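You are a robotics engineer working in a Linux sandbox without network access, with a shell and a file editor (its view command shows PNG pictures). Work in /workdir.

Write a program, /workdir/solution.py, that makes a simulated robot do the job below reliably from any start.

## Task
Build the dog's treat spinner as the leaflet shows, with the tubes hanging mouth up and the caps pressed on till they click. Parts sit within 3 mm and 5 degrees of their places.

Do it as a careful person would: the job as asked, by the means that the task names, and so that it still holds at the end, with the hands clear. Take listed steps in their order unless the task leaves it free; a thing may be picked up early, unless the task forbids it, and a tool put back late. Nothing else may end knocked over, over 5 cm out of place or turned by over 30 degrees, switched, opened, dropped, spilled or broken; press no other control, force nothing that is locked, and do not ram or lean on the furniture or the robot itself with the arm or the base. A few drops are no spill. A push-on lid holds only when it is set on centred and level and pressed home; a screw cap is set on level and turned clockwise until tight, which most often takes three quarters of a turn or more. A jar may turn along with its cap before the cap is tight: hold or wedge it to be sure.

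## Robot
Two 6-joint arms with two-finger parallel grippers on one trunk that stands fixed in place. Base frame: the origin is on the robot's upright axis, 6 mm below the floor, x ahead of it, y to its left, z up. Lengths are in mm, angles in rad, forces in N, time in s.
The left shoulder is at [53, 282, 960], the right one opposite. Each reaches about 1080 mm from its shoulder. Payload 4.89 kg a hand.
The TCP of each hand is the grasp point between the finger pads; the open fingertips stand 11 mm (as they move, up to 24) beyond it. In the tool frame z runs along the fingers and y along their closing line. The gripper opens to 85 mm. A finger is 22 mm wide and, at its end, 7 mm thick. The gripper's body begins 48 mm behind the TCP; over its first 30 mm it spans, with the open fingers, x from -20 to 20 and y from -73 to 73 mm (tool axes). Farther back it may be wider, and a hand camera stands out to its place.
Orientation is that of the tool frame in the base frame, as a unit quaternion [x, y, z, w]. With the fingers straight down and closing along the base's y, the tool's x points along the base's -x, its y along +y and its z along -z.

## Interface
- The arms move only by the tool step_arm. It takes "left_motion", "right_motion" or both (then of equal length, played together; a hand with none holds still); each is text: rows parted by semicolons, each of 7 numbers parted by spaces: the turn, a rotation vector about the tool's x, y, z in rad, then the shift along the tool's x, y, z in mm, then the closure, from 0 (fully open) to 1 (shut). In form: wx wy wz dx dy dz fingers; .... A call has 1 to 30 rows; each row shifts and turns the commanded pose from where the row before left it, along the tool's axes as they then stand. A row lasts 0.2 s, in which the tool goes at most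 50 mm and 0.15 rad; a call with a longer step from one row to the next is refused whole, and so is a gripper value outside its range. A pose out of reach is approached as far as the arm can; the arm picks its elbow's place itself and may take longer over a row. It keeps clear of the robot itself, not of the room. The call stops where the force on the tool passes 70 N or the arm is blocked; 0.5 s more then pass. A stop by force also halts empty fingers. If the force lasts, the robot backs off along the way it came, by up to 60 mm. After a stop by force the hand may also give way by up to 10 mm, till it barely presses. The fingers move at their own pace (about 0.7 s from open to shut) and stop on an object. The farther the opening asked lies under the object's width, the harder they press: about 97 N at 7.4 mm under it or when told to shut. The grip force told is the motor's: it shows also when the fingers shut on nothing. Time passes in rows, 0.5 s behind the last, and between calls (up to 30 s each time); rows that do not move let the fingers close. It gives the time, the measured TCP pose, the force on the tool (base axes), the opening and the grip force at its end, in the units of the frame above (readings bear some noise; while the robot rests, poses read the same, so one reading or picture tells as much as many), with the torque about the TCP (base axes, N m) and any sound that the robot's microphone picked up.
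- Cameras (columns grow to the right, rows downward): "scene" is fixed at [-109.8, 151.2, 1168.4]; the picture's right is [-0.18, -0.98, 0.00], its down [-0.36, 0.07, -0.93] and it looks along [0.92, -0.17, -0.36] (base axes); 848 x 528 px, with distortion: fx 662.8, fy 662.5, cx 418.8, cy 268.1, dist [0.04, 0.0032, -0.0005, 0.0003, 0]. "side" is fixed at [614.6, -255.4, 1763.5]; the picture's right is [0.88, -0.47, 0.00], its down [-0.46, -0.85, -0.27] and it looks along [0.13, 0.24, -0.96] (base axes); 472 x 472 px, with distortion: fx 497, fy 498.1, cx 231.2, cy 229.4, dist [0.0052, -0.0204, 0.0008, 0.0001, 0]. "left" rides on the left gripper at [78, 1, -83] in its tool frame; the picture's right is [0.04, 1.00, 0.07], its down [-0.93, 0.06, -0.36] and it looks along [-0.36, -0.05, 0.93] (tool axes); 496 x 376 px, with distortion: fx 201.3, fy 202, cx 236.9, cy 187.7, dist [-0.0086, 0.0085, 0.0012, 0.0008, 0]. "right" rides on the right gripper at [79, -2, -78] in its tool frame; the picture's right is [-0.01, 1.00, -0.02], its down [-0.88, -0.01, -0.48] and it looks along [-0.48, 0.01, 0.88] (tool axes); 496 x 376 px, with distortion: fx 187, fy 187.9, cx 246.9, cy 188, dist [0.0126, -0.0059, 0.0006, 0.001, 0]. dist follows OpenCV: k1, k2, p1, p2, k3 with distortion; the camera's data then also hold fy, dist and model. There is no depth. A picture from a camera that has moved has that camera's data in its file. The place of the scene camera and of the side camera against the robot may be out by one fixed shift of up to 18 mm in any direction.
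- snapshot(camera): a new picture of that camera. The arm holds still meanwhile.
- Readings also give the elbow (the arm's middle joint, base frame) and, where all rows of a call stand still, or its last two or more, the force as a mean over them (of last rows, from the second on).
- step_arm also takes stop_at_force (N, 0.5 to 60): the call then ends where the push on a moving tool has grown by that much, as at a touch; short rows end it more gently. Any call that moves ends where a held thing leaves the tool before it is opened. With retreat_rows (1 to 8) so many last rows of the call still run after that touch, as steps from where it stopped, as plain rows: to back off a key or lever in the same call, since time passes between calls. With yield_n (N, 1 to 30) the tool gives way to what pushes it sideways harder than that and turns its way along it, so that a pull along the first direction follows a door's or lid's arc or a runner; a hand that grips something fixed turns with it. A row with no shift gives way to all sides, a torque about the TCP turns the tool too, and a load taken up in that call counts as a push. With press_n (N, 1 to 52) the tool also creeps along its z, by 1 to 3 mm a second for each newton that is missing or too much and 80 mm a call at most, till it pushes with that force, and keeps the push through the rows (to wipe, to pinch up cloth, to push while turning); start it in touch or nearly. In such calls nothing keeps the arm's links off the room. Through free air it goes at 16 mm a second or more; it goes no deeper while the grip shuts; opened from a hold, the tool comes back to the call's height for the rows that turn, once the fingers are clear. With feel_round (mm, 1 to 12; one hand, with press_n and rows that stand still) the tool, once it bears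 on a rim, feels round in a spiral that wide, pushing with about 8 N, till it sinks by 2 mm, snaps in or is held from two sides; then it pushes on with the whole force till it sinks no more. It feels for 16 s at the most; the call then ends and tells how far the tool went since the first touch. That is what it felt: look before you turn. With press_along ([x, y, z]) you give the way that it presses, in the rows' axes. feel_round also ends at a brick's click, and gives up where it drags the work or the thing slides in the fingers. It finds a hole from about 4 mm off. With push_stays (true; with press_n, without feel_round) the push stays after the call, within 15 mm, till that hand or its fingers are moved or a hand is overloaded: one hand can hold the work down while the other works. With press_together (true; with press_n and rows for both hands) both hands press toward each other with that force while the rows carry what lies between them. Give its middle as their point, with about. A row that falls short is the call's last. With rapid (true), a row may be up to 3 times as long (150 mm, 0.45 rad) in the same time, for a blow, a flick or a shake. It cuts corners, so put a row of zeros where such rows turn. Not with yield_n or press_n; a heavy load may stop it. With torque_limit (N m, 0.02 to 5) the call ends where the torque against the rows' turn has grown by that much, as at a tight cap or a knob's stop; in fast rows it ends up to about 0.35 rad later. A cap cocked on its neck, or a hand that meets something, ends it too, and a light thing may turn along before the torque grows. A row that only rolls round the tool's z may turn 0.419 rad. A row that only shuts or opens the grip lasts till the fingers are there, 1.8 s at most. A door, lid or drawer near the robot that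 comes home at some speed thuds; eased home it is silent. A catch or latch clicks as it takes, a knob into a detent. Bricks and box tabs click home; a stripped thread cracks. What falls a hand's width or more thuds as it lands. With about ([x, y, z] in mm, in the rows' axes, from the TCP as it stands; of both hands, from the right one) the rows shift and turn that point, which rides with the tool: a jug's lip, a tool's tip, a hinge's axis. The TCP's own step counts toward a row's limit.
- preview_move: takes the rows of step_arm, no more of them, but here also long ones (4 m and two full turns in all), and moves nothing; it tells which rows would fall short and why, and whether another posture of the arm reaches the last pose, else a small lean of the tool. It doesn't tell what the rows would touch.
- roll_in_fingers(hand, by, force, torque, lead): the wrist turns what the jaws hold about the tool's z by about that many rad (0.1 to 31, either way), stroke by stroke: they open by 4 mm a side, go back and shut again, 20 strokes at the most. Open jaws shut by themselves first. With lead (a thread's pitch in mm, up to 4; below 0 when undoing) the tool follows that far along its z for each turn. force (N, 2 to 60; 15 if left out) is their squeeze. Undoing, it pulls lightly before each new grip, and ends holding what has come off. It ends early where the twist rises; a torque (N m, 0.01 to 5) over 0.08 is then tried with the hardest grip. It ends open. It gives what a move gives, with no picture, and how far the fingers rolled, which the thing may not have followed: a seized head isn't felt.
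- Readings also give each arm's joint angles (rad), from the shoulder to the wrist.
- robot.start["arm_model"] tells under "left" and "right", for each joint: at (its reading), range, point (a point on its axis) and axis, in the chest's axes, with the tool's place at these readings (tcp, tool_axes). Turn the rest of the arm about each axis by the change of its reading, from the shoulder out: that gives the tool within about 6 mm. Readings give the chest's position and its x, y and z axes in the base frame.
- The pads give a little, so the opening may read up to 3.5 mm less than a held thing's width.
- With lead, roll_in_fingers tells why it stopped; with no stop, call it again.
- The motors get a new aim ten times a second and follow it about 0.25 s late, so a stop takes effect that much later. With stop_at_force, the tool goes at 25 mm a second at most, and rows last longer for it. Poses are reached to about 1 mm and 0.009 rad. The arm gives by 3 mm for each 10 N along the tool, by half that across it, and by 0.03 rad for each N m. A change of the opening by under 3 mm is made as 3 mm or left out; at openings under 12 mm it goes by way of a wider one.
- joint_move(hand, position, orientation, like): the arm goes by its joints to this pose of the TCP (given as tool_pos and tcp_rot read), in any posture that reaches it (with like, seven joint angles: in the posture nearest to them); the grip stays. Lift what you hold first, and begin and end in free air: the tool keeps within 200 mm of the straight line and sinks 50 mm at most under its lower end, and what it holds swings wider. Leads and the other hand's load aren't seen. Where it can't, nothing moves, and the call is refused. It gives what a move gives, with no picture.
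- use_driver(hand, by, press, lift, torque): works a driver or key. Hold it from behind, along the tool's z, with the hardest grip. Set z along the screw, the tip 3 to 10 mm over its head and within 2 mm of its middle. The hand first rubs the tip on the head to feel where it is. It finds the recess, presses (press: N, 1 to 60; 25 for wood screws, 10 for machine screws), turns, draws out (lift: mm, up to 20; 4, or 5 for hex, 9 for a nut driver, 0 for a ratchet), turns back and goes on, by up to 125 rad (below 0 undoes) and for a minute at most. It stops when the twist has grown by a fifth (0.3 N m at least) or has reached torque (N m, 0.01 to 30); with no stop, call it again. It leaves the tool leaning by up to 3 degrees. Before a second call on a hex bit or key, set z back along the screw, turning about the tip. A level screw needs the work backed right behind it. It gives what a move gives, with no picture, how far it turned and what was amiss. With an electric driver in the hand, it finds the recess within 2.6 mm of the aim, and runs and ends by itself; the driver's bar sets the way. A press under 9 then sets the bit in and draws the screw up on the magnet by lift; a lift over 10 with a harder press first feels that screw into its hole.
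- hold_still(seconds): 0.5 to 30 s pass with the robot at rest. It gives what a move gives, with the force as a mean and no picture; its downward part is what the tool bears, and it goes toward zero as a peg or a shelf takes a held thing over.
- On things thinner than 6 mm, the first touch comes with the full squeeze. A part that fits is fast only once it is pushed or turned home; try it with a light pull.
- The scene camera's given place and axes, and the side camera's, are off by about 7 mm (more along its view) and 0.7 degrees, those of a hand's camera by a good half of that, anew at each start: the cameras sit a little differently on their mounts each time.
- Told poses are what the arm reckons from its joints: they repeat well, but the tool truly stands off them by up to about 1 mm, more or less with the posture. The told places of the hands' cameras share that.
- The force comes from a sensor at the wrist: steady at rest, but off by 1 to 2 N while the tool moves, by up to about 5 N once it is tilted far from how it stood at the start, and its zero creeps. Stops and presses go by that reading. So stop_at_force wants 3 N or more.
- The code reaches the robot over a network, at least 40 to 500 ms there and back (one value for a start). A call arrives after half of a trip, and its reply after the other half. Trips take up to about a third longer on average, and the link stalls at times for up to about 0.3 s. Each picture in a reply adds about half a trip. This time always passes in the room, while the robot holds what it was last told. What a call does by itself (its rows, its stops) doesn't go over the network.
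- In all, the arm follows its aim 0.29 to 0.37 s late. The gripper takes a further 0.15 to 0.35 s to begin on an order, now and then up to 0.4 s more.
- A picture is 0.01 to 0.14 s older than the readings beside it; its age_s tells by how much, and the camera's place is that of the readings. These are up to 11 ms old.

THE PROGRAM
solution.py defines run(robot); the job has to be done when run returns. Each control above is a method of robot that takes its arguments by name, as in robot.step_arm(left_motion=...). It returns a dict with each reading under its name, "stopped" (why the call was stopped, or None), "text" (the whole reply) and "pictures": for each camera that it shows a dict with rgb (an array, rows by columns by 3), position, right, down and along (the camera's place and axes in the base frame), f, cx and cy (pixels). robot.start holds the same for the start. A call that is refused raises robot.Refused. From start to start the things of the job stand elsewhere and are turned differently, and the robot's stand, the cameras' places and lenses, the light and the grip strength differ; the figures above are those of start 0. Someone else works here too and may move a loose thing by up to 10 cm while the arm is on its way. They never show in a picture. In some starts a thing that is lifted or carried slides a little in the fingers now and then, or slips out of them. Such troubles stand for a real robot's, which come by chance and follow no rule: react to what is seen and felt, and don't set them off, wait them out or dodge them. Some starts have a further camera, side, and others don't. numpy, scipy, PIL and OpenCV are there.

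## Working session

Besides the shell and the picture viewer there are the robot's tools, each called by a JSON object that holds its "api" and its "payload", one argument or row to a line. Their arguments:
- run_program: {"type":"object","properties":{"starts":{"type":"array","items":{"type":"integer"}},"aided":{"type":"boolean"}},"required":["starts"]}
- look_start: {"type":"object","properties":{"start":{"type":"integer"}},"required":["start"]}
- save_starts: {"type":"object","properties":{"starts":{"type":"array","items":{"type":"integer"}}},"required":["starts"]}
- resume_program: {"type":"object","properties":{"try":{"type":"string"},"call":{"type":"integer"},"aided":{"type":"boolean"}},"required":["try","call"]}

Start 0 reads:
t: 0.0
left_tool_pos: [614.4, 258.6, 1038.8]
left_tcp_rot: [-0.001, 1.0, -0.001, 0.001]
left_contact_force: [0.0, 0.0, 0.0]
left_ft_torque: [0.0, 0.0, 0.0]
left_grip_width: 85.3
left_grip_force: 0.1
left_joint angles: [0.049, 0.192, 0.0, 1.627, 1.82, 1.569, 0.051]
left_elbow: [141.1, 409.0, 1376.9]
right_tool_pos: [624.0, -281.5, 1038.7]
right_tcp_rot: [0.0, 1.0, 0.0, 0.0]
right_contact_force: [0.0, 0.0, 0.0]
right_ft_torque: [0.0, 0.0, 0.0]
right_grip_width: 85.3
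right_grip_force: 0.0
right_joint angles: [0.007, 0.201, 0.0, 1.616, 1.817, 1.571, 0.009]
right_elbow: [144.9, -412.0, 1376.0]
chest position: [0.1, -0.0, 960.0]
chest axes: [[1.0, -0.0001, 0.0], [0.0001, 1.0, 0.0], [0.0, 0.0, 1.0]]
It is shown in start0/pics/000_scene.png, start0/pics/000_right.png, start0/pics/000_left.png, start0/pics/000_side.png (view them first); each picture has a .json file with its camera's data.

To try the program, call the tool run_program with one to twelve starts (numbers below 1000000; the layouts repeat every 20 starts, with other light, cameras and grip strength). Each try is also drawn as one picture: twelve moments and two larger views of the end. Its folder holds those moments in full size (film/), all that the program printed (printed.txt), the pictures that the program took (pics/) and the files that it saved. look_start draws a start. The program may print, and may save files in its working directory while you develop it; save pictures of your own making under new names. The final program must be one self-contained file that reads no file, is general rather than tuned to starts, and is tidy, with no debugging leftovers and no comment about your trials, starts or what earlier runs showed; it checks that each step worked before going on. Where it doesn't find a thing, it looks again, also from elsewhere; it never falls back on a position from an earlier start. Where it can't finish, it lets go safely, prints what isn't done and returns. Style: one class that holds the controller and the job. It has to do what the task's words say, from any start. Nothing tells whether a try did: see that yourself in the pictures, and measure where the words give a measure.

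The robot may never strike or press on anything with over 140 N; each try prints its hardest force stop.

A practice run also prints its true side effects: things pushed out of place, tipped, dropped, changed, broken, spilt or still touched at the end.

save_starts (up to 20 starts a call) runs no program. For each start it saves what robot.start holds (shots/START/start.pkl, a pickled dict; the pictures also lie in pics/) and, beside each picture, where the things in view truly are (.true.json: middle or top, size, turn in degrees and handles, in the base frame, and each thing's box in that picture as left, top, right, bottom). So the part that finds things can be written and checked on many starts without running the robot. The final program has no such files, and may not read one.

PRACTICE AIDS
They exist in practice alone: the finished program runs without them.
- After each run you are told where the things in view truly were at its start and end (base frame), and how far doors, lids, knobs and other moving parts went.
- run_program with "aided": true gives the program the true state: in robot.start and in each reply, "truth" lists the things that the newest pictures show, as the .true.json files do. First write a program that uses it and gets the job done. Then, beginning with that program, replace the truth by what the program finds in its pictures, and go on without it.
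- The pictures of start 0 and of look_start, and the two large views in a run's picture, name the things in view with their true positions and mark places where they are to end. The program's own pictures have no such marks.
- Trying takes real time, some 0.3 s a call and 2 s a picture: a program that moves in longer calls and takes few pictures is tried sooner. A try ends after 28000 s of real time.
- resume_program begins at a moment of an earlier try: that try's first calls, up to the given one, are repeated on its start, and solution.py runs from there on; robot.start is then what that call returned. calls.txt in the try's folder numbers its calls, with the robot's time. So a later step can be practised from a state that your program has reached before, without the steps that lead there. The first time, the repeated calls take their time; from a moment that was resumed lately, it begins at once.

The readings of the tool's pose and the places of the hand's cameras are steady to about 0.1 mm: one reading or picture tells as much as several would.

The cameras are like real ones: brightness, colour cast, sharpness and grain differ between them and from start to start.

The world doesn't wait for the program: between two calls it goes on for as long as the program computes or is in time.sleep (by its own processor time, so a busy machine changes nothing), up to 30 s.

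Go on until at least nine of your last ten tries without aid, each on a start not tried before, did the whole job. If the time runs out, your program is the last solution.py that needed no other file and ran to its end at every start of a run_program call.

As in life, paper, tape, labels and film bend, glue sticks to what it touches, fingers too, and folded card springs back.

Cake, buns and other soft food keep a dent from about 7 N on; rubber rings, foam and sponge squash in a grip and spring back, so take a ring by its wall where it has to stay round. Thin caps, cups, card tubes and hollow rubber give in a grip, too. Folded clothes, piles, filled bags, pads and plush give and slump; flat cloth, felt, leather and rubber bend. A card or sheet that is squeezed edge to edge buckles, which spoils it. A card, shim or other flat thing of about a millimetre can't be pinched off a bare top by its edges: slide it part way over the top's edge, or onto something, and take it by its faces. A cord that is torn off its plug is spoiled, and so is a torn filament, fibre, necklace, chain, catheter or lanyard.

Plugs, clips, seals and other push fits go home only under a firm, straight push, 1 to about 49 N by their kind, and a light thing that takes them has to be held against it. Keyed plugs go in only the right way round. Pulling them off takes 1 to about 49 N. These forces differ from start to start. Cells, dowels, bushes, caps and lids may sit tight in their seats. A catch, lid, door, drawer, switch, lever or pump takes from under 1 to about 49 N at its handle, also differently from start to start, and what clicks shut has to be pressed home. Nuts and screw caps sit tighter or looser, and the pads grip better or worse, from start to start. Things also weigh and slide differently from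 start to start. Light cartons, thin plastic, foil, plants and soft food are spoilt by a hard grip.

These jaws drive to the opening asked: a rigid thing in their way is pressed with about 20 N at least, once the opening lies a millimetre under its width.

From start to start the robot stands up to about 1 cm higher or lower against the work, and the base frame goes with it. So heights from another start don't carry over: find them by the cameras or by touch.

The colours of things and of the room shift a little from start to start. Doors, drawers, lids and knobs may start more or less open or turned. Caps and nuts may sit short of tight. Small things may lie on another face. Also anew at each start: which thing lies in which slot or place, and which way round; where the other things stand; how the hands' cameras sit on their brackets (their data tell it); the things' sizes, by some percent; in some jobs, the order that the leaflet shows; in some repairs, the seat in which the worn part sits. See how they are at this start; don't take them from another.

```bash
cd /workdir; ls -laR . | head -50; cat start0/pics/*.json; nproc; free -g
```

```text
.:
total 16
drwxr-xr-x  4 agent agent 4096 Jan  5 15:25 .
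drwxr-xr-x 22 root  root  4096 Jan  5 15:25 ..
drwxr-xr-x  2 agent agent 4096 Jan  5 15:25 pics
drwxr-xr-x  3 agent agent 4096 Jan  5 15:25 start0

./pics:
total 8
drwxr-xr-x 2 agent agent 4096 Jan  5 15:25 .
drwxr-xr-x 4 agent agent 4096 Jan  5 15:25 ..

./start0:
total 12
drwxr-xr-x 3 agent agent 4096 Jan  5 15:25 .
drwxr-xr-x 4 agent agent 4096 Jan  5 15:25 ..
drwxr-xr-x 2 agent agent 4096 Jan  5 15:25 pics

./start0/pics:
total 1668
drwxr-xr-x 2 agent agent   4096 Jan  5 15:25 .
drwxr-xr-x 3 agent agent   4096 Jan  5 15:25 ..
-rw-r--r-- 1 agent agent    276 Jan  1  1970 000_left.json
-rw-r--r-- 1 agent agent 308997 Jan  1  1970 000_left.png
-rw-r--r-- 1 agent agent    272 Jan  1  1970 000_right.json
-rw-r--r-- 1 agent agent 266520 Jan  1  1970 000_right.png
-rw-r--r-- 1 agent agent    274 Jan  1  1970 000_scene.json
-rw-r--r-- 1 agent agent 716412 Jan  1  1970 000_scene.png
-rw-r--r-- 1 agent agent    275 Jan  1  1970 000_side.json
-rw-r--r-- 1 agent agent 381834 Jan  1  1970 000_side.png
{"position": [535.5, 258.3, 1121.8], "right": [-0.0417, 0.9966, -0.0713], "down": [0.9309, 0.0647, 0.3593], "along": [0.3628, -0.0514, -0.9305], "f": 201.3, "cx": 236.9, "cy": 187.7, "fy": 202.0, "dist": [-0.0086, 0.0085, 0.0012, 0.0008, 0], "model": "radial", "age_s": 0.098}{"position": [543.7, -282.8, 1116.7], "right": [0.0065, 0.9998, 0.017], "down": [0.8763, -0.0137, 0.4815], "along": [0.4817, 0.0118, -0.8763], "f": 187.0, "cx": 246.9, "cy": 188.0, "fy": 187.9, "dist": [0.0126, -0.0059, 0.0006, 0.001, 0], "model": "radial", "age_s": 0.08}{"position": [-109.8, 151.2, 1168.4], "right": [-0.1794, -0.9838, 0.0], "down": [-0.3573, 0.0652, -0.9317], "along": [0.9166, -0.1672, -0.3632], "f": 662.8, "cx": 418.8, "cy": 268.1, "fy": 662.5, "dist": [0.04, 0.0032, -0.0005, 0.0003, 0], "model":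 "radial", "age_s": 0.086}{"position": [614.6, -255.4, 1763.5], "right": [0.8801, -0.4748, 0.0], "down": [-0.4572, -0.8474, -0.2699], "along": [0.1281, 0.2375, -0.9629], "f": 497.0, "cx": 231.2, "cy": 229.4, "fy": 498.1, "dist": [0.0052, -0.0204, 0.0008, 0.0001, 0], "model": "radial", "age_s": 0.086}2
               total        used        free      shared  buff/cache   available
Mem:               3           0           3           0           0           3
Swap:              0           0           0
```

View /workdir/start0/pics/000_scene.png

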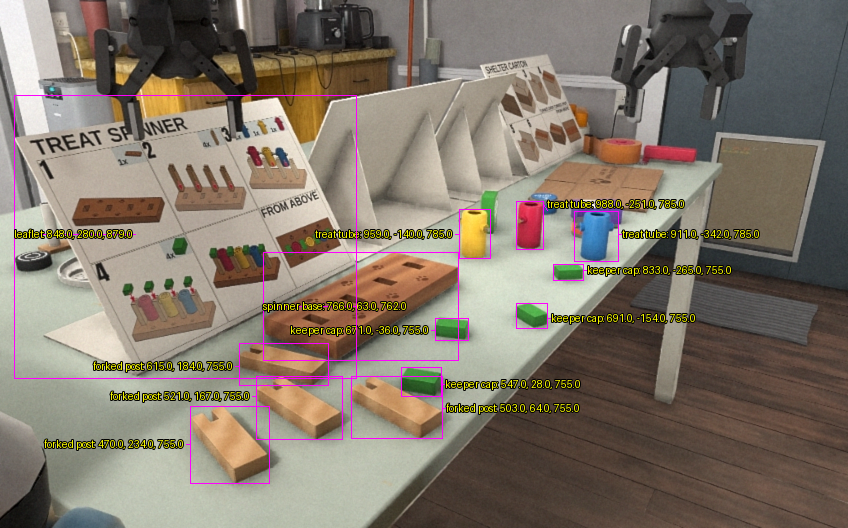

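View /workdir/start0/pics/000_right.png

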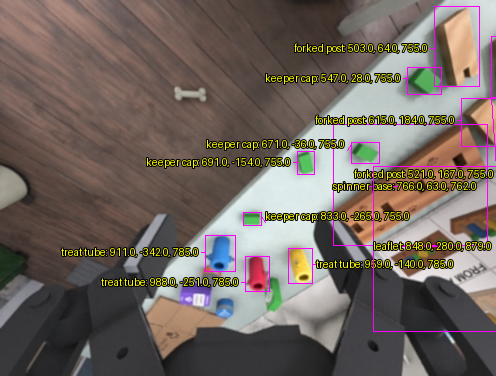

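View /workdir/start0/pics/000_left.png

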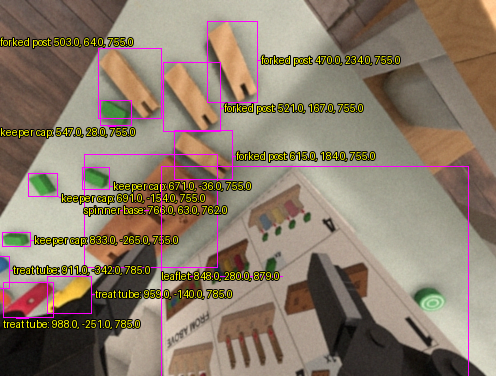

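View /workdir/start0/pics/000_side.png

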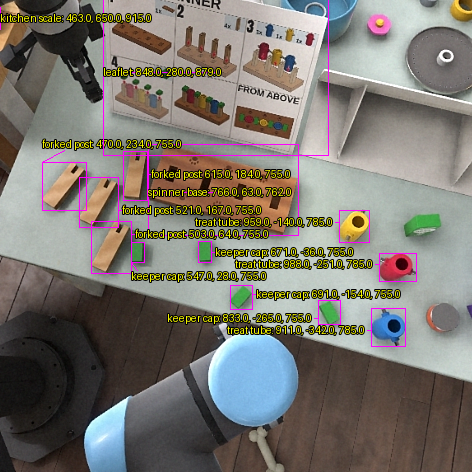

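{"api": "save_starts", "payload": {
  "starts": [0,1,2,3,4,5,6,7,8,9,10,11,12,13,14,15,16,17,18,19]
}}

```text
shots/0: start.pkl, pics/000_scene.true.json, pics/000_right.true.json, pics/000_left.true.json, pics/000_side.true.json
shots/1: start.pkl, pics/000_scene.true.json, pics/000_right.true.json, pics/000_left.true.json, pics/000_side.true.json
shots/2: start.pkl, pics/000_scene.true.json, pics/000_right.true.json, pics/000_left.true.json, pics/000_side.true.json
shots/3: start.pkl, pics/000_scene.true.json, pics/000_right.true.json, pics/000_left.true.json, pics/000_side.true.json
shots/4: start.pkl, pics/000_scene.true.json, pics/000_right.true.json, pics/000_left.true.json, pics/000_side.true.json
shots/5: start.pkl, pics/000_scene.true.json, pics/000_right.true.json, pics/000_left.true.json, pics/000_side.true.json
shots/6: start.pkl, pics/000_scene.true.json, pics/000_right.true.json, pics/000_left.true.json, pics/000_side.true.json
shots/7: start.pkl, pics/000_scene.true.json, pics/000_right.true.json, pics/000_left.true.json, pics/000_side.true.json
shots/8: start.pkl, pics/000_scene.true.json, pics/000_right.true.json, pics/000_left.true.json, pics/000_side.true.json
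shots/9: start.pkl, pics/000_scene.true.json, pics/000_right.true.json, pics/000_left.true.json, pics/000_side.true.json
shots/10: start.pkl, 
shots/11: start.pkl, pics/000_scene.true.json, pics/000_right.true.json, pics/000_left.true.json, pics/000_side.true.json
shots/12: start.pkl, 
shots/13: start.pkl, pics/000_scene.true.json, pics/000_right.true.json, pics/000_left.true.json, pics/000_side.true.json
shots/14: start.pkl, pics/000_scene.true.json, pics/000_right.true.json, pics/000_left.true.json, pics/000_side.true.json
shots/15: start.pkl, pics/000_scene.true.json, pics/000_right.true.json, pics/000_left.true.json, pics/000_side.true.json
shots/16: start.pkl, pics/000_scene.true.json, pics/000_right.true.json, pics/000_left.true.json, pics/000_side.true.json
shots/17: start.pkl, pics/000_scene.true.json, pics/000_right.true.json, pics/000_left.true.json, pics/000_side.true.json
shots/18: start.pkl, pics/000_scene.true.json, pics/000_right.true.json, pics/000_left.true.json, pics/000_side.true.json
shots/19: start.pkl, pics/000_scene.true.json, pics/000_right.true.json, pics/000_left.true.json, pics/000_side.true.json
```

```bash
cd /workdir; ls -R shots | head -40; cat shots/0/pics/*scene*.true.json; python3 -c "import cv2,scipy,numpy,sys;print(cv2.__version__,scipy.__version__,numpy.__version__,sys.version)"; pip list 2>/dev/null
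```

```text
shots:
0
1
10
11
12
13
14
15
16
17
18
19
2
3
4
5
6
7
8
9

shots/0:
pics
start.pkl

shots/0/pics:
000_left.json
000_left.png
000_left.true.json
000_right.json
000_right.png
000_right.true.json
000_scene.json
000_scene.png
000_scene.true.json
000_side.json
000_side.png
000_side.true.json

{"time_s": 0.0, "things": [{"name": "spinner base", "centre": [766.0, 63.0, 762.0], "size": [293.0, 123.0, 31.0], "yaw": -44.0, "tilt": 0, "foot_top_z": [746.0, 777.0], "box": [263, 252, 458, 360]}, {"name": "forked post", "centre": [503.0, 64.0, 755.0], "size": [17.0, 34.0, 104.0], "yaw": 38.0, "tilt": 90, "foot_top_z": [746.0, 763.0], "box": [351, 376, 442, 438]}, {"name": "forked post", "centre": [470.0, 234.0, 755.0], "size": [17.0, 34.0, 104.0], "yaw": 28.0, "tilt": 90, "foot_top_z": [746.0, 763.0], "box": [190, 406, 269, 483]}, {"name": "forked post", "centre": [615.0, 184.0, 755.0], "size": [17.0, 34.0, 104.0], "yaw": 56.0, "tilt": 90, "foot_top_z": [746.0, 763.0], "box": [239, 343, 328, 385]}, {"name": "forked post", "centre": [521.0, 167.0, 755.0], "size": [17.0, 34.0, 104.0], "yaw": 37.0, "tilt": 90, "foot_top_z": [746.0, 763.0], "box": [256, 376, 342, 439]}, {"name": "treat tube", "centre": [988.0, -251.0, 785.0], "size": [72.0, 43.0, 77.0], "yaw": -51.0, "tilt": 0, "foot_top_z": [746.0, 824.0], "box": [516, 201, 543, 249]}, {"name": "treat tube", "centre": [959.0, -140.0, 785.0], "size": [72.0, 43.0, 77.0], "yaw": 30.0, "tilt": 0, "foot_top_z": [746.0, 824.0], "box": [459, 209, 490, 258]}, {"name": "treat tube", "centre": [911.0, -342.0, 785.0], "size": [72.0, 43.0, 77.0], "yaw": -100.0, "tilt": 0, "foot_top_z": [746.0, 824.0], "box": [574, 211, 618, 261]}, {"name": "keeper cap", "centre": [671.0, -36.0, 755.0], "size": [23.0, 40.0, 17.0], "yaw": -24.0, "tilt": 0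, "foot_top_z": [746.0, 763.0], "box": [435, 318, 468, 340]}, {"name": "keeper cap", "centre": [547.0, 28.0, 755.0], "size": [23.0, 40.0, 17.0], "yaw": -28.0, "tilt": 0, "foot_top_z": [746.0, 763.0], "box": [401, 367, 441, 396]}, {"name": "keeper cap", "centre": [833.0, -265.0, 755.0], "size": [23.0, 40.0, 17.0], "yaw": -2.0, "tilt": 0, "foot_top_z": [746.0, 763.0], "box": [553, 264, 583, 280]}, {"name": "keeper cap", "centre": [691.0, -154.0, 755.0], "size": [23.0, 40.0, 17.0], "yaw": -70.0, "tilt": 0, "foot_top_z": [746.0, 763.0], "box": [516, 303, 547, 328]}, {"name": "leaflet", "centre": [848.0, 280.0, 879.0], "size": [420.0, 193.0, 265.0], "yaw": -42.0, "tilt": 0, "foot_top_z": [746.0, 1012.0], "box": [14, 95, 356, 378]}, {"name": "kitchen scale", "centre": [463.0, 650.0, 915.0], "size": [170.0, 220.0, 18.0], "yaw": 162.0, "tilt": 0, "foot_top_z": [906.0, 924.0]}]}4.12.0 1.16.1 2.3.5 3.13.15 (main, Aug  5 2026, 12:25:43) [GCC 15.3.0]
```

```bash
cd /workdir; cat > sum.py <<'E'
import pickle,json,glob,sys,numpy as np
for s in map(int,sys.argv[1:]):
    d=pickle.load(open(f'shots/{s}/start.pkl','rb'))
    if s==0: 
        print({k:(v if k!='pictures' else {c:{a:b for a,b in p.items() if a!='rgb'} for c,p in v.items()}) for k,v in d.items()})
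    print('==',s,list(d['pictures']),d['left_tool_pos'],d['right_tool_pos'], d['left_tcp_rot'],d['right_tcp_rot'])
    T={}
    for f in glob.glob(f'shots/{s}/pics/*.true.json'):
        for t in json.load(open(f))['things']:
            T[(t['name'],tuple(t['centre']))]=t
    for k in sorted(T):
        t=T[k];print('  ',t['name'],t['centre'],t['size'],t['yaw'],t['tilt'],t['foot_top_z'],{a:b for a,b in t.items() if a not in('name','centre','size','yaw','tilt','foot_top_z','box')} or '')
E
python3 sum.py 0 1 2 3 10 12; ls shots/10 shots/10/pics
```

```text
{'stopped': None, 'text': 't: 0.0\nleft_tool_pos: [614.4, 258.6, 1038.8]\nleft_tcp_rot: [-0.001, 1.0, -0.001, 0.001]\nleft_contact_force: [0.0, 0.0, 0.0]\nleft_ft_torque: [0.0, 0.0, 0.0]\nleft_grip_width: 85.3\nleft_grip_force: 0.1\nleft_joint angles: [0.049, 0.192, 0.0, 1.627, 1.82, 1.569, 0.051]\nleft_elbow: [141.1, 409.0, 1376.9]\nright_tool_pos: [624.0, -281.5, 1038.7]\nright_tcp_rot: [0.0, 1.0, 0.0, 0.0]\nright_contact_force: [0.0, 0.0, 0.0]\nright_ft_torque: [0.0, 0.0, 0.0]\nright_grip_width: 85.3\nright_grip_force: 0.0\nright_joint angles: [0.007, 0.201, 0.0, 1.616, 1.817, 1.571, 0.009]\nright_elbow: [144.9, -412.0, 1376.0]\nchest position: [0.1, -0.0, 960.0]\nchest axes: [[1.0, -0.0001, 0.0], [0.0001, 1.0, 0.0], [0.0, 0.0, 1.0]]', 't': 0.0, 'left_tool_pos': [614.4, 258.6, 1038.8], 'left_tcp_rot': [-0.001, 1.0, -0.001, 0.001], 'left_contact_force': [0.0, 0.0, 0.0], 'left_ft_torque': [0.0, 0.0, 0.0], 'left_grip_width': 85.3, 'left_grip_force': 0.1, 'left_joint angles': [0.049, 0.192, 0.0, 1.627, 1.82, 1.569, 0.051], 'left_elbow': [141.1, 409.0, 1376.9], 'right_tool_pos': [624.0, -281.5, 1038.7], 'right_tcp_rot': [0.0, 1.0, 0.0, 0.0], 'right_contact_force': [0.0, 0.0, 0.0], 'right_ft_torque': [0.0, 0.0, 0.0], 'right_grip_width':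 85.3, 'right_grip_force': 0.0, 'right_joint angles': [0.007, 0.201, 0.0, 1.616, 1.817, 1.571, 0.009], 'right_elbow': [144.9, -412.0, 1376.0], 'chest position': [0.1, -0.0, 960.0], 'chest axes': [[1.0, -0.0001, 0.0], [0.0001, 1.0, 0.0], [0.0, 0.0, 1.0]], 'pictures': {'scene': {'position': array([-109.8,  151.2, 1168.4]), 'right': array([-0.1794, -0.9838,  0.    ]), 'down': array([-0.3573,  0.0652, -0.9317]), 'along': array([ 0.9166, -0.1672, -0.3632]), 'f': 662.8, 'cx': 418.8, 'cy': 268.1, 'fy': 662.5, 'dist': array([ 0.04  ,  0.0032, -0.0005,  0.0003,  0.    ]), 'model': 'radial', 'age_s': 0.086}, 'right': {'position': array([ 543.7, -282.8, 1116.7]), 'right': array([0.0065, 0.9998, 0.017 ]), 'down': array([ 0.8763, -0.0137,  0.4815]), 'along': array([ 0.4817,  0.0118, -0.8763]), 'f': 187.0, 'cx': 246.9, 'cy': 188.0, 'fy': 187.9, 'dist': array([ 0.0126, -0.0059,  0.0006,  0.001 ,  0.    ]), 'model': 'radial', 'age_s': 0.08}, 'left': {'position': array([ 535.5,  258.3, 1121.8]), 'right': array([-0.0417,  0.9966, -0.0713]), 'down': array([0.9309, 0.0647, 0.3593]), 'along': array([ 0.3628, -0.0514, -0.9305]), 'f': 201.3, 'cx': 236.9, 'cy': 187.7, 'fy': 202.0, 'dist': array([-0.0086,  0.0085,  0.0012,  0.0008,  0.    ]), 'model': 'radial', 'age_s': 0.098}, 'side': {'position': array([ 614.6, -255.4, 1763.5]), 'right': array([ 0.8801, -0.4748,  0.    ]), 'down': array([-0.4572, -0.8474, -0.2699]), 'along': array([ 0.1281,  0.2375, -0.9629]), 'f': 497.0, 'cx': 231.2, 'cy': 229.4, 'fy': 498.1, 'dist': array([ 0.0052, -0.0204,  0.0008,  0.0001,  0.    ]), 'model': 'radial', 'age_s': 0.086}}, 'arm_model': {'left': {'at': [0.04835, 0.19199, 0.0, 1.62752, 1.8209, 1.56992, 0.05044], 'range': [[-2.96706, 2.96706], [-1.65806, 1.95477], [0.0, 0.0], [0.03491, 2.86234], [-1.15192, 4.76475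], [-2.96706, 2.96706], [-3.05433, 3.05433]], 'point': [[60.0, 420.0, 0.0], [53.3, 282.2, 0.0], [53.3, 282.2, 0.0], [140.7, 409.1, 417.2], [520.2, 390.7, 320.7], [514.0, 263.9, 320.7], [614.1, 259.0, 220.8]], 'axis': [[0.0, 0.0, -1.0], [0.0483, 0.9988, 0.0], [0.0, 0.0, 0.0], [0.0483, 0.9988, 0.0], [-0.0483, -0.9988, 0.0], [0.9988, -0.0483, 0.0014], [-0.0013, 0.001, 1.0]], 'slides': [False, False, False, False, False, False, False], 'tcp': [614.2, 258.8, 78.8], 'tool_axes': [[-1.0, -0.0021, -0.0013], [-0.0021, 1.0, -0.001], [0.0013, -0.001, -1.0]]}, 'right': {'at': [0.00768, 0.20159, 0.0, 1.61583, 1.81671, 1.5701, 0.0082], 'range': [[-2.96706, 2.96706], [-1.65806, 1.95477], [0.0, 0.0], [0.03491, 2.86234], [-1.15192, 4.76475], [-2.96706, 2.96706], [-3.05433, 3.05433]], 'point': [[60.0, -420.0, 0.0], [58.9, -282.0, 0.0], [58.9, -282.0, 0.0], [145.0, -412.3, 416.4], [525.1, -409.4, 320.7], [524.2, -282.4, 320.7], [624.1, -281.6, 220.7]], 'axis': [[0.0, 0.0, 1.0], [-0.0077, 1.0, 0.0], [0.0, 0.0, 0.0], [-0.0077, 1.0, 0.0], [0.0077, -1.0, 0.0], [-1.0, -0.0077, 0.0006], [-0.0007, 0.0007, -1.0]], 'slides': [False, False, False, False, False, False, False], 'tcp': [624.0, -281.5, 78.6], 'tool_axes': [[-1.0, 0.0004, 0.0007], [0.0004, 1.0, 0.0007], [-0.0007, 0.0007, -1.0]]}}}
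== 0 ['scene', 'right', 'left', 'side'] [614.4, 258.6, 1038.8] [624.0, -281.5, 1038.7] [-0.001, 1.0, -0.001, 0.001] [0.0, 1.0, 0.0, 0.0]
   forked post [470.0, 234.0, 755.0] [17.0, 34.0, 104.0] 28.0 90 [746.0, 763.0] 
   forked post [503.0, 64.0, 755.0] [17.0, 34.0, 104.0] 38.0 90 [746.0, 763.0] 
   forked post [521.0, 167.0, 755.0] [17.0, 34.0, 104.0] 37.0 90 [746.0, 763.0] 
   forked post [615.0, 184.0, 755.0] [17.0, 34.0, 104.0] 56.0 90 [746.0, 763.0] 
   keeper cap [547.0, 28.0, 755.0] [23.0, 40.0, 17.0] -28.0 0 [746.0, 763.0] 
   keeper cap [671.0, -36.0, 755.0] [23.0, 40.0, 17.0] -24.0 0 [746.0, 763.0] 
   keeper cap [691.0, -154.0, 755.0] [23.0, 40.0, 17.0] -70.0 0 [746.0, 763.0] 
   keeper cap [833.0, -265.0, 755.0] [23.0, 40.0, 17.0] -2.0 0 [746.0, 763.0] 
   kitchen scale [463.0, 650.0, 915.0] [170.0, 220.0, 18.0] 162.0 0 [906.0, 924.0] 
   leaflet [848.0, 280.0, 879.0] [420.0, 193.0, 265.0] -42.0 0 [746.0, 1012.0] 
   spinner base [766.0, 63.0, 762.0] [293.0, 123.0, 31.0] -44.0 0 [746.0, 777.0] 
   treat tube [911.0, -342.0, 785.0] [72.0, 43.0, 77.0] -100.0 0 [746.0, 824.0] 
   treat tube [959.0, -140.0, 785.0] [72.0, 43.0, 77.0] 30.0 0 [746.0, 824.0] 
   treat tube [988.0, -251.0, 785.0] [72.0, 43.0, 77.0] -51.0 0 [746.0, 824.0] 
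== 1 ['scene', 'right', 'left', 'side'] [527.6, 190.2, 1079.9] [513.5, -224.3, 1081.0] [-0.001, 1.0, 0.0, 0.0] [0.0, 1.0, 0.0, 0.0]
   forked post [627.0, 248.0, 749.0] [18.0, 35.0, 107.0] -1.0 90 [740.0, 758.0] 
   forked post [627.0, 346.0, 749.0] [18.0, 35.0, 107.0] 48.0 90 [740.0, 758.0] 
   forked post [768.0, 205.0, 749.0] [18.0, 35.0, 107.0] 5.0 90 [740.0, 758.0] 
   forked post [774.0, 348.0, 749.0] [18.0, 35.0, 107.0] -12.0 90 [740.0, 758.0] 
   keeper cap [565.0, 190.0, 749.0] [24.0, 42.0, 18.0] -30.0 0 [740.0, 758.0] 
   keeper cap [581.0, -112.0, 749.0] [24.0, 42.0, 18.0] 130.0 0 [740.0, 758.0] 
   keeper cap [647.0, -185.0, 749.0] [24.0, 42.0, 18.0] -150.0 0 [740.0, 758.0] 
   keeper cap [776.0, -180.0, 749.0] [24.0, 42.0, 18.0] -170.0 0 [740.0, 758.0] 
   paw balm tin [750.0, -394.0, 755.0] [53.0, 53.0, 29.0] -101.0 0 [740.0, 770.0] 
   puppy chews box [676.0, -482.0, 757.0] [58.0, 89.0, 33.0] -67.0 0 [740.0, 773.0] 
   spinner base [721.0, 86.0, 756.0] [302.0, 127.0, 32.0] 12.0 0 [740.0, 772.0] 
   treat tube [667.0, -259.0, 780.0] [75.0, 45.0, 80.0] 174.0 0 [740.0, 820.0] 
   treat tube [822.0, -90.0, 780.0] [75.0, 45.0, 80.0] 23.0 0 [740.0, 820.0] 
   treat tube [866.0, -263.0, 780.0] [75.0, 45.0, 80.0] 95.0 0 [740.0, 820.0] 
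== 2 ['scene', 'right', 'left', 'side'] [551.5, 99.2, 1004.3] [551.6, -424.7, 1069.7] [0.0, 1.0, 0.0, 0.0] [0.001, 1.0, 0.0, 0.0]
   ear wipes box [778.0, -473.0, 749.0] [45.0, 70.0, 26.0] -65.0 0 [736.0, 762.0] 
   forked post [640.0, 193.0, 746.0] [19.0, 38.0, 116.0] 2.0 90 [736.0, 755.0] 
   forked post [646.0, 118.0, 746.0] [19.0, 38.0, 116.0] 11.0 90 [736.0, 755.0] 
   forked post [841.0, 129.0, 746.0] [19.0, 38.0, 116.0] -15.0 90 [736.0, 755.0] 
   forked post [855.0, 221.0, 746.0] [19.0, 38.0, 116.0] 14.0 90 [736.0, 755.0] 
   keeper cap [580.0, -24.0, 746.0] [26.0, 45.0, 19.0] 70.0 0 [736.0, 755.0] 
   keeper cap [591.0, -259.0, 746.0] [26.0, 45.0, 19.0] 29.0 0 [736.0, 755.0] 
   keeper cap [641.0, -169.0, 746.0] [26.0, 45.0, 19.0] -2.0 0 [736.0, 755.0] 
   keeper cap [671.0, 295.0, 746.0] [26.0, 45.0, 19.0] 126.0 0 [736.0, 755.0] 
   kitten pate tin [740.0, -648.0, 752.0] [57.0, 57.0, 32.0] 38.0 180 [736.0, 768.0] 
   paw balm tin [577.0, -482.0, 751.0] [52.0, 52.0, 29.0] -76.0 0 [736.0, 765.0] 
   puppy chews box [624.0, -627.0, 753.0] [56.0, 86.0, 33.0] -48.0 0 [736.0, 770.0] 
   spinner base [778.0, -110.0, 754.0] [328.0, 138.0, 35.0] -103.0 0 [736.0, 771.0] 
   treat tube [570.0, -336.0, 780.0] [81.0, 49.0, 87.0] -33.0 0 [736.0, 823.0] 
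   treat tube [690.0, -359.0, 780.0] [81.0, 49.0, 87.0] -133.0 0 [736.0, 823.0] 
   treat tube [765.0, -399.0, 780.0] [81.0, 49.0, 87.0] -130.0 0 [736.0, 823.0] 
== 3 ['scene', 'right', 'left', 'side'] [624.7, 300.3, 1037.7] [614.7, -174.9, 991.6] [0.0, 1.0, 0.0, 0.001] [0.0, 1.0, 0.0, 0.0]
   ear wipes box [872.0, -354.0, 749.0] [42.0, 65.0, 27.0] -103.0 0 [736.0, 763.0] 
   forked post [781.0, 268.0, 745.0] [18.0, 35.0, 108.0] -7.0 90 [736.0, 754.0] 
   forked post [791.0, 362.0, 745.0] [18.0, 35.0, 108.0] -29.0 90 [736.0, 754.0] 
   forked post [922.0, 290.0, 745.0] [18.0, 35.0, 108.0] -19.0 90 [736.0, 754.0] 
   forked post [960.0, 374.0, 745.0] [18.0, 35.0, 108.0] -15.0 90 [736.0, 754.0] 
   keeper cap [681.0, 123.0, 745.0] [24.0, 42.0, 18.0] 21.0 0 [736.0, 754.0] 
   keeper cap [780.0, 129.0, 745.0] [24.0, 42.0, 18.0] -100.0 0 [736.0, 754.0] 
   keeper cap [789.0, -28.0, 745.0] [24.0, 42.0, 18.0] -34.0 0 [736.0, 754.0] 
   keeper cap [805.0, 201.0, 745.0] [24.0, 42.0, 18.0] 117.0 0 [736.0, 754.0] 
   paw balm tin [786.0, -306.0, 751.0] [48.0, 48.0, 30.0] -126.0 0 [736.0, 766.0] 
   puppy chews box [714.0, -468.0, 753.0] [59.0, 91.0, 35.0] -134.0 0 [736.0, 771.0] 
   spinner base [921.0, 80.0, 752.0] [305.0, 128.0, 32.0] -97.0 0 [736.0, 768.0] 
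   treat tube [709.0, -274.0, 776.0] [75.0, 45.0, 81.0] 80.0 0 [736.0, 817.0] 
   treat tube [846.0, -211.0, 776.0] [75.0, 45.0, 81.0] 151.0 0 [736.0, 817.0] 
   treat tube [960.0, -187.0, 776.0] [75.0, 45.0, 81.0] 53.0 0 [736.0, 817.0] 
== 10 ['scene', 'right', 'left', 'side'] [686.5, 267.7, 1023.3] [619.8, -275.3, 1064.9] [0.001, 1.0, 0.0, -0.001] [0.0, 1.0, 0.0, 0.0]
== 12 ['scene', 'right', 'left', 'side'] [550.0, 110.0, 998.5] [463.0, -411.0, 1076.4] [-0.001, 1.0, 0.0, -0.001] [0.0, 1.0, 0.0, 0.0]
shots/10:
pics
start.pkl

shots/10/pics:
000_left.json
000_left.png
000_right.json
000_right.png
000_scene.json
000_scene.png
000_side.json
000_side.png
```

```bash
cd /workdir; cat > mont.py <<'E'
import pickle,cv2,numpy as np
for g in range(0,20,4):
    ims=[]
    for s in range(g,g+4):
        d=pickle.load(open(f'shots/{s}/start.pkl','rb'))
        if 'scene' in d['pictures']:
            im=d['pictures']['scene']['rgb'][:,:,::-1].copy()
        else: im=np.zeros((528,848,3),np.uint8)
        im=cv2.resize(im,(848,528))
        cv2.putText(im,str(s),(10,30),0,1,(0,0,255),2)
        ims.append(im)
    cv2.imwrite(f'/tmp/m{g}.png',np.vstack([np.hstack(ims[:2]),np.hstack(ims[2:])]))
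E
python3 mont.py
```

```text
(no output)
```

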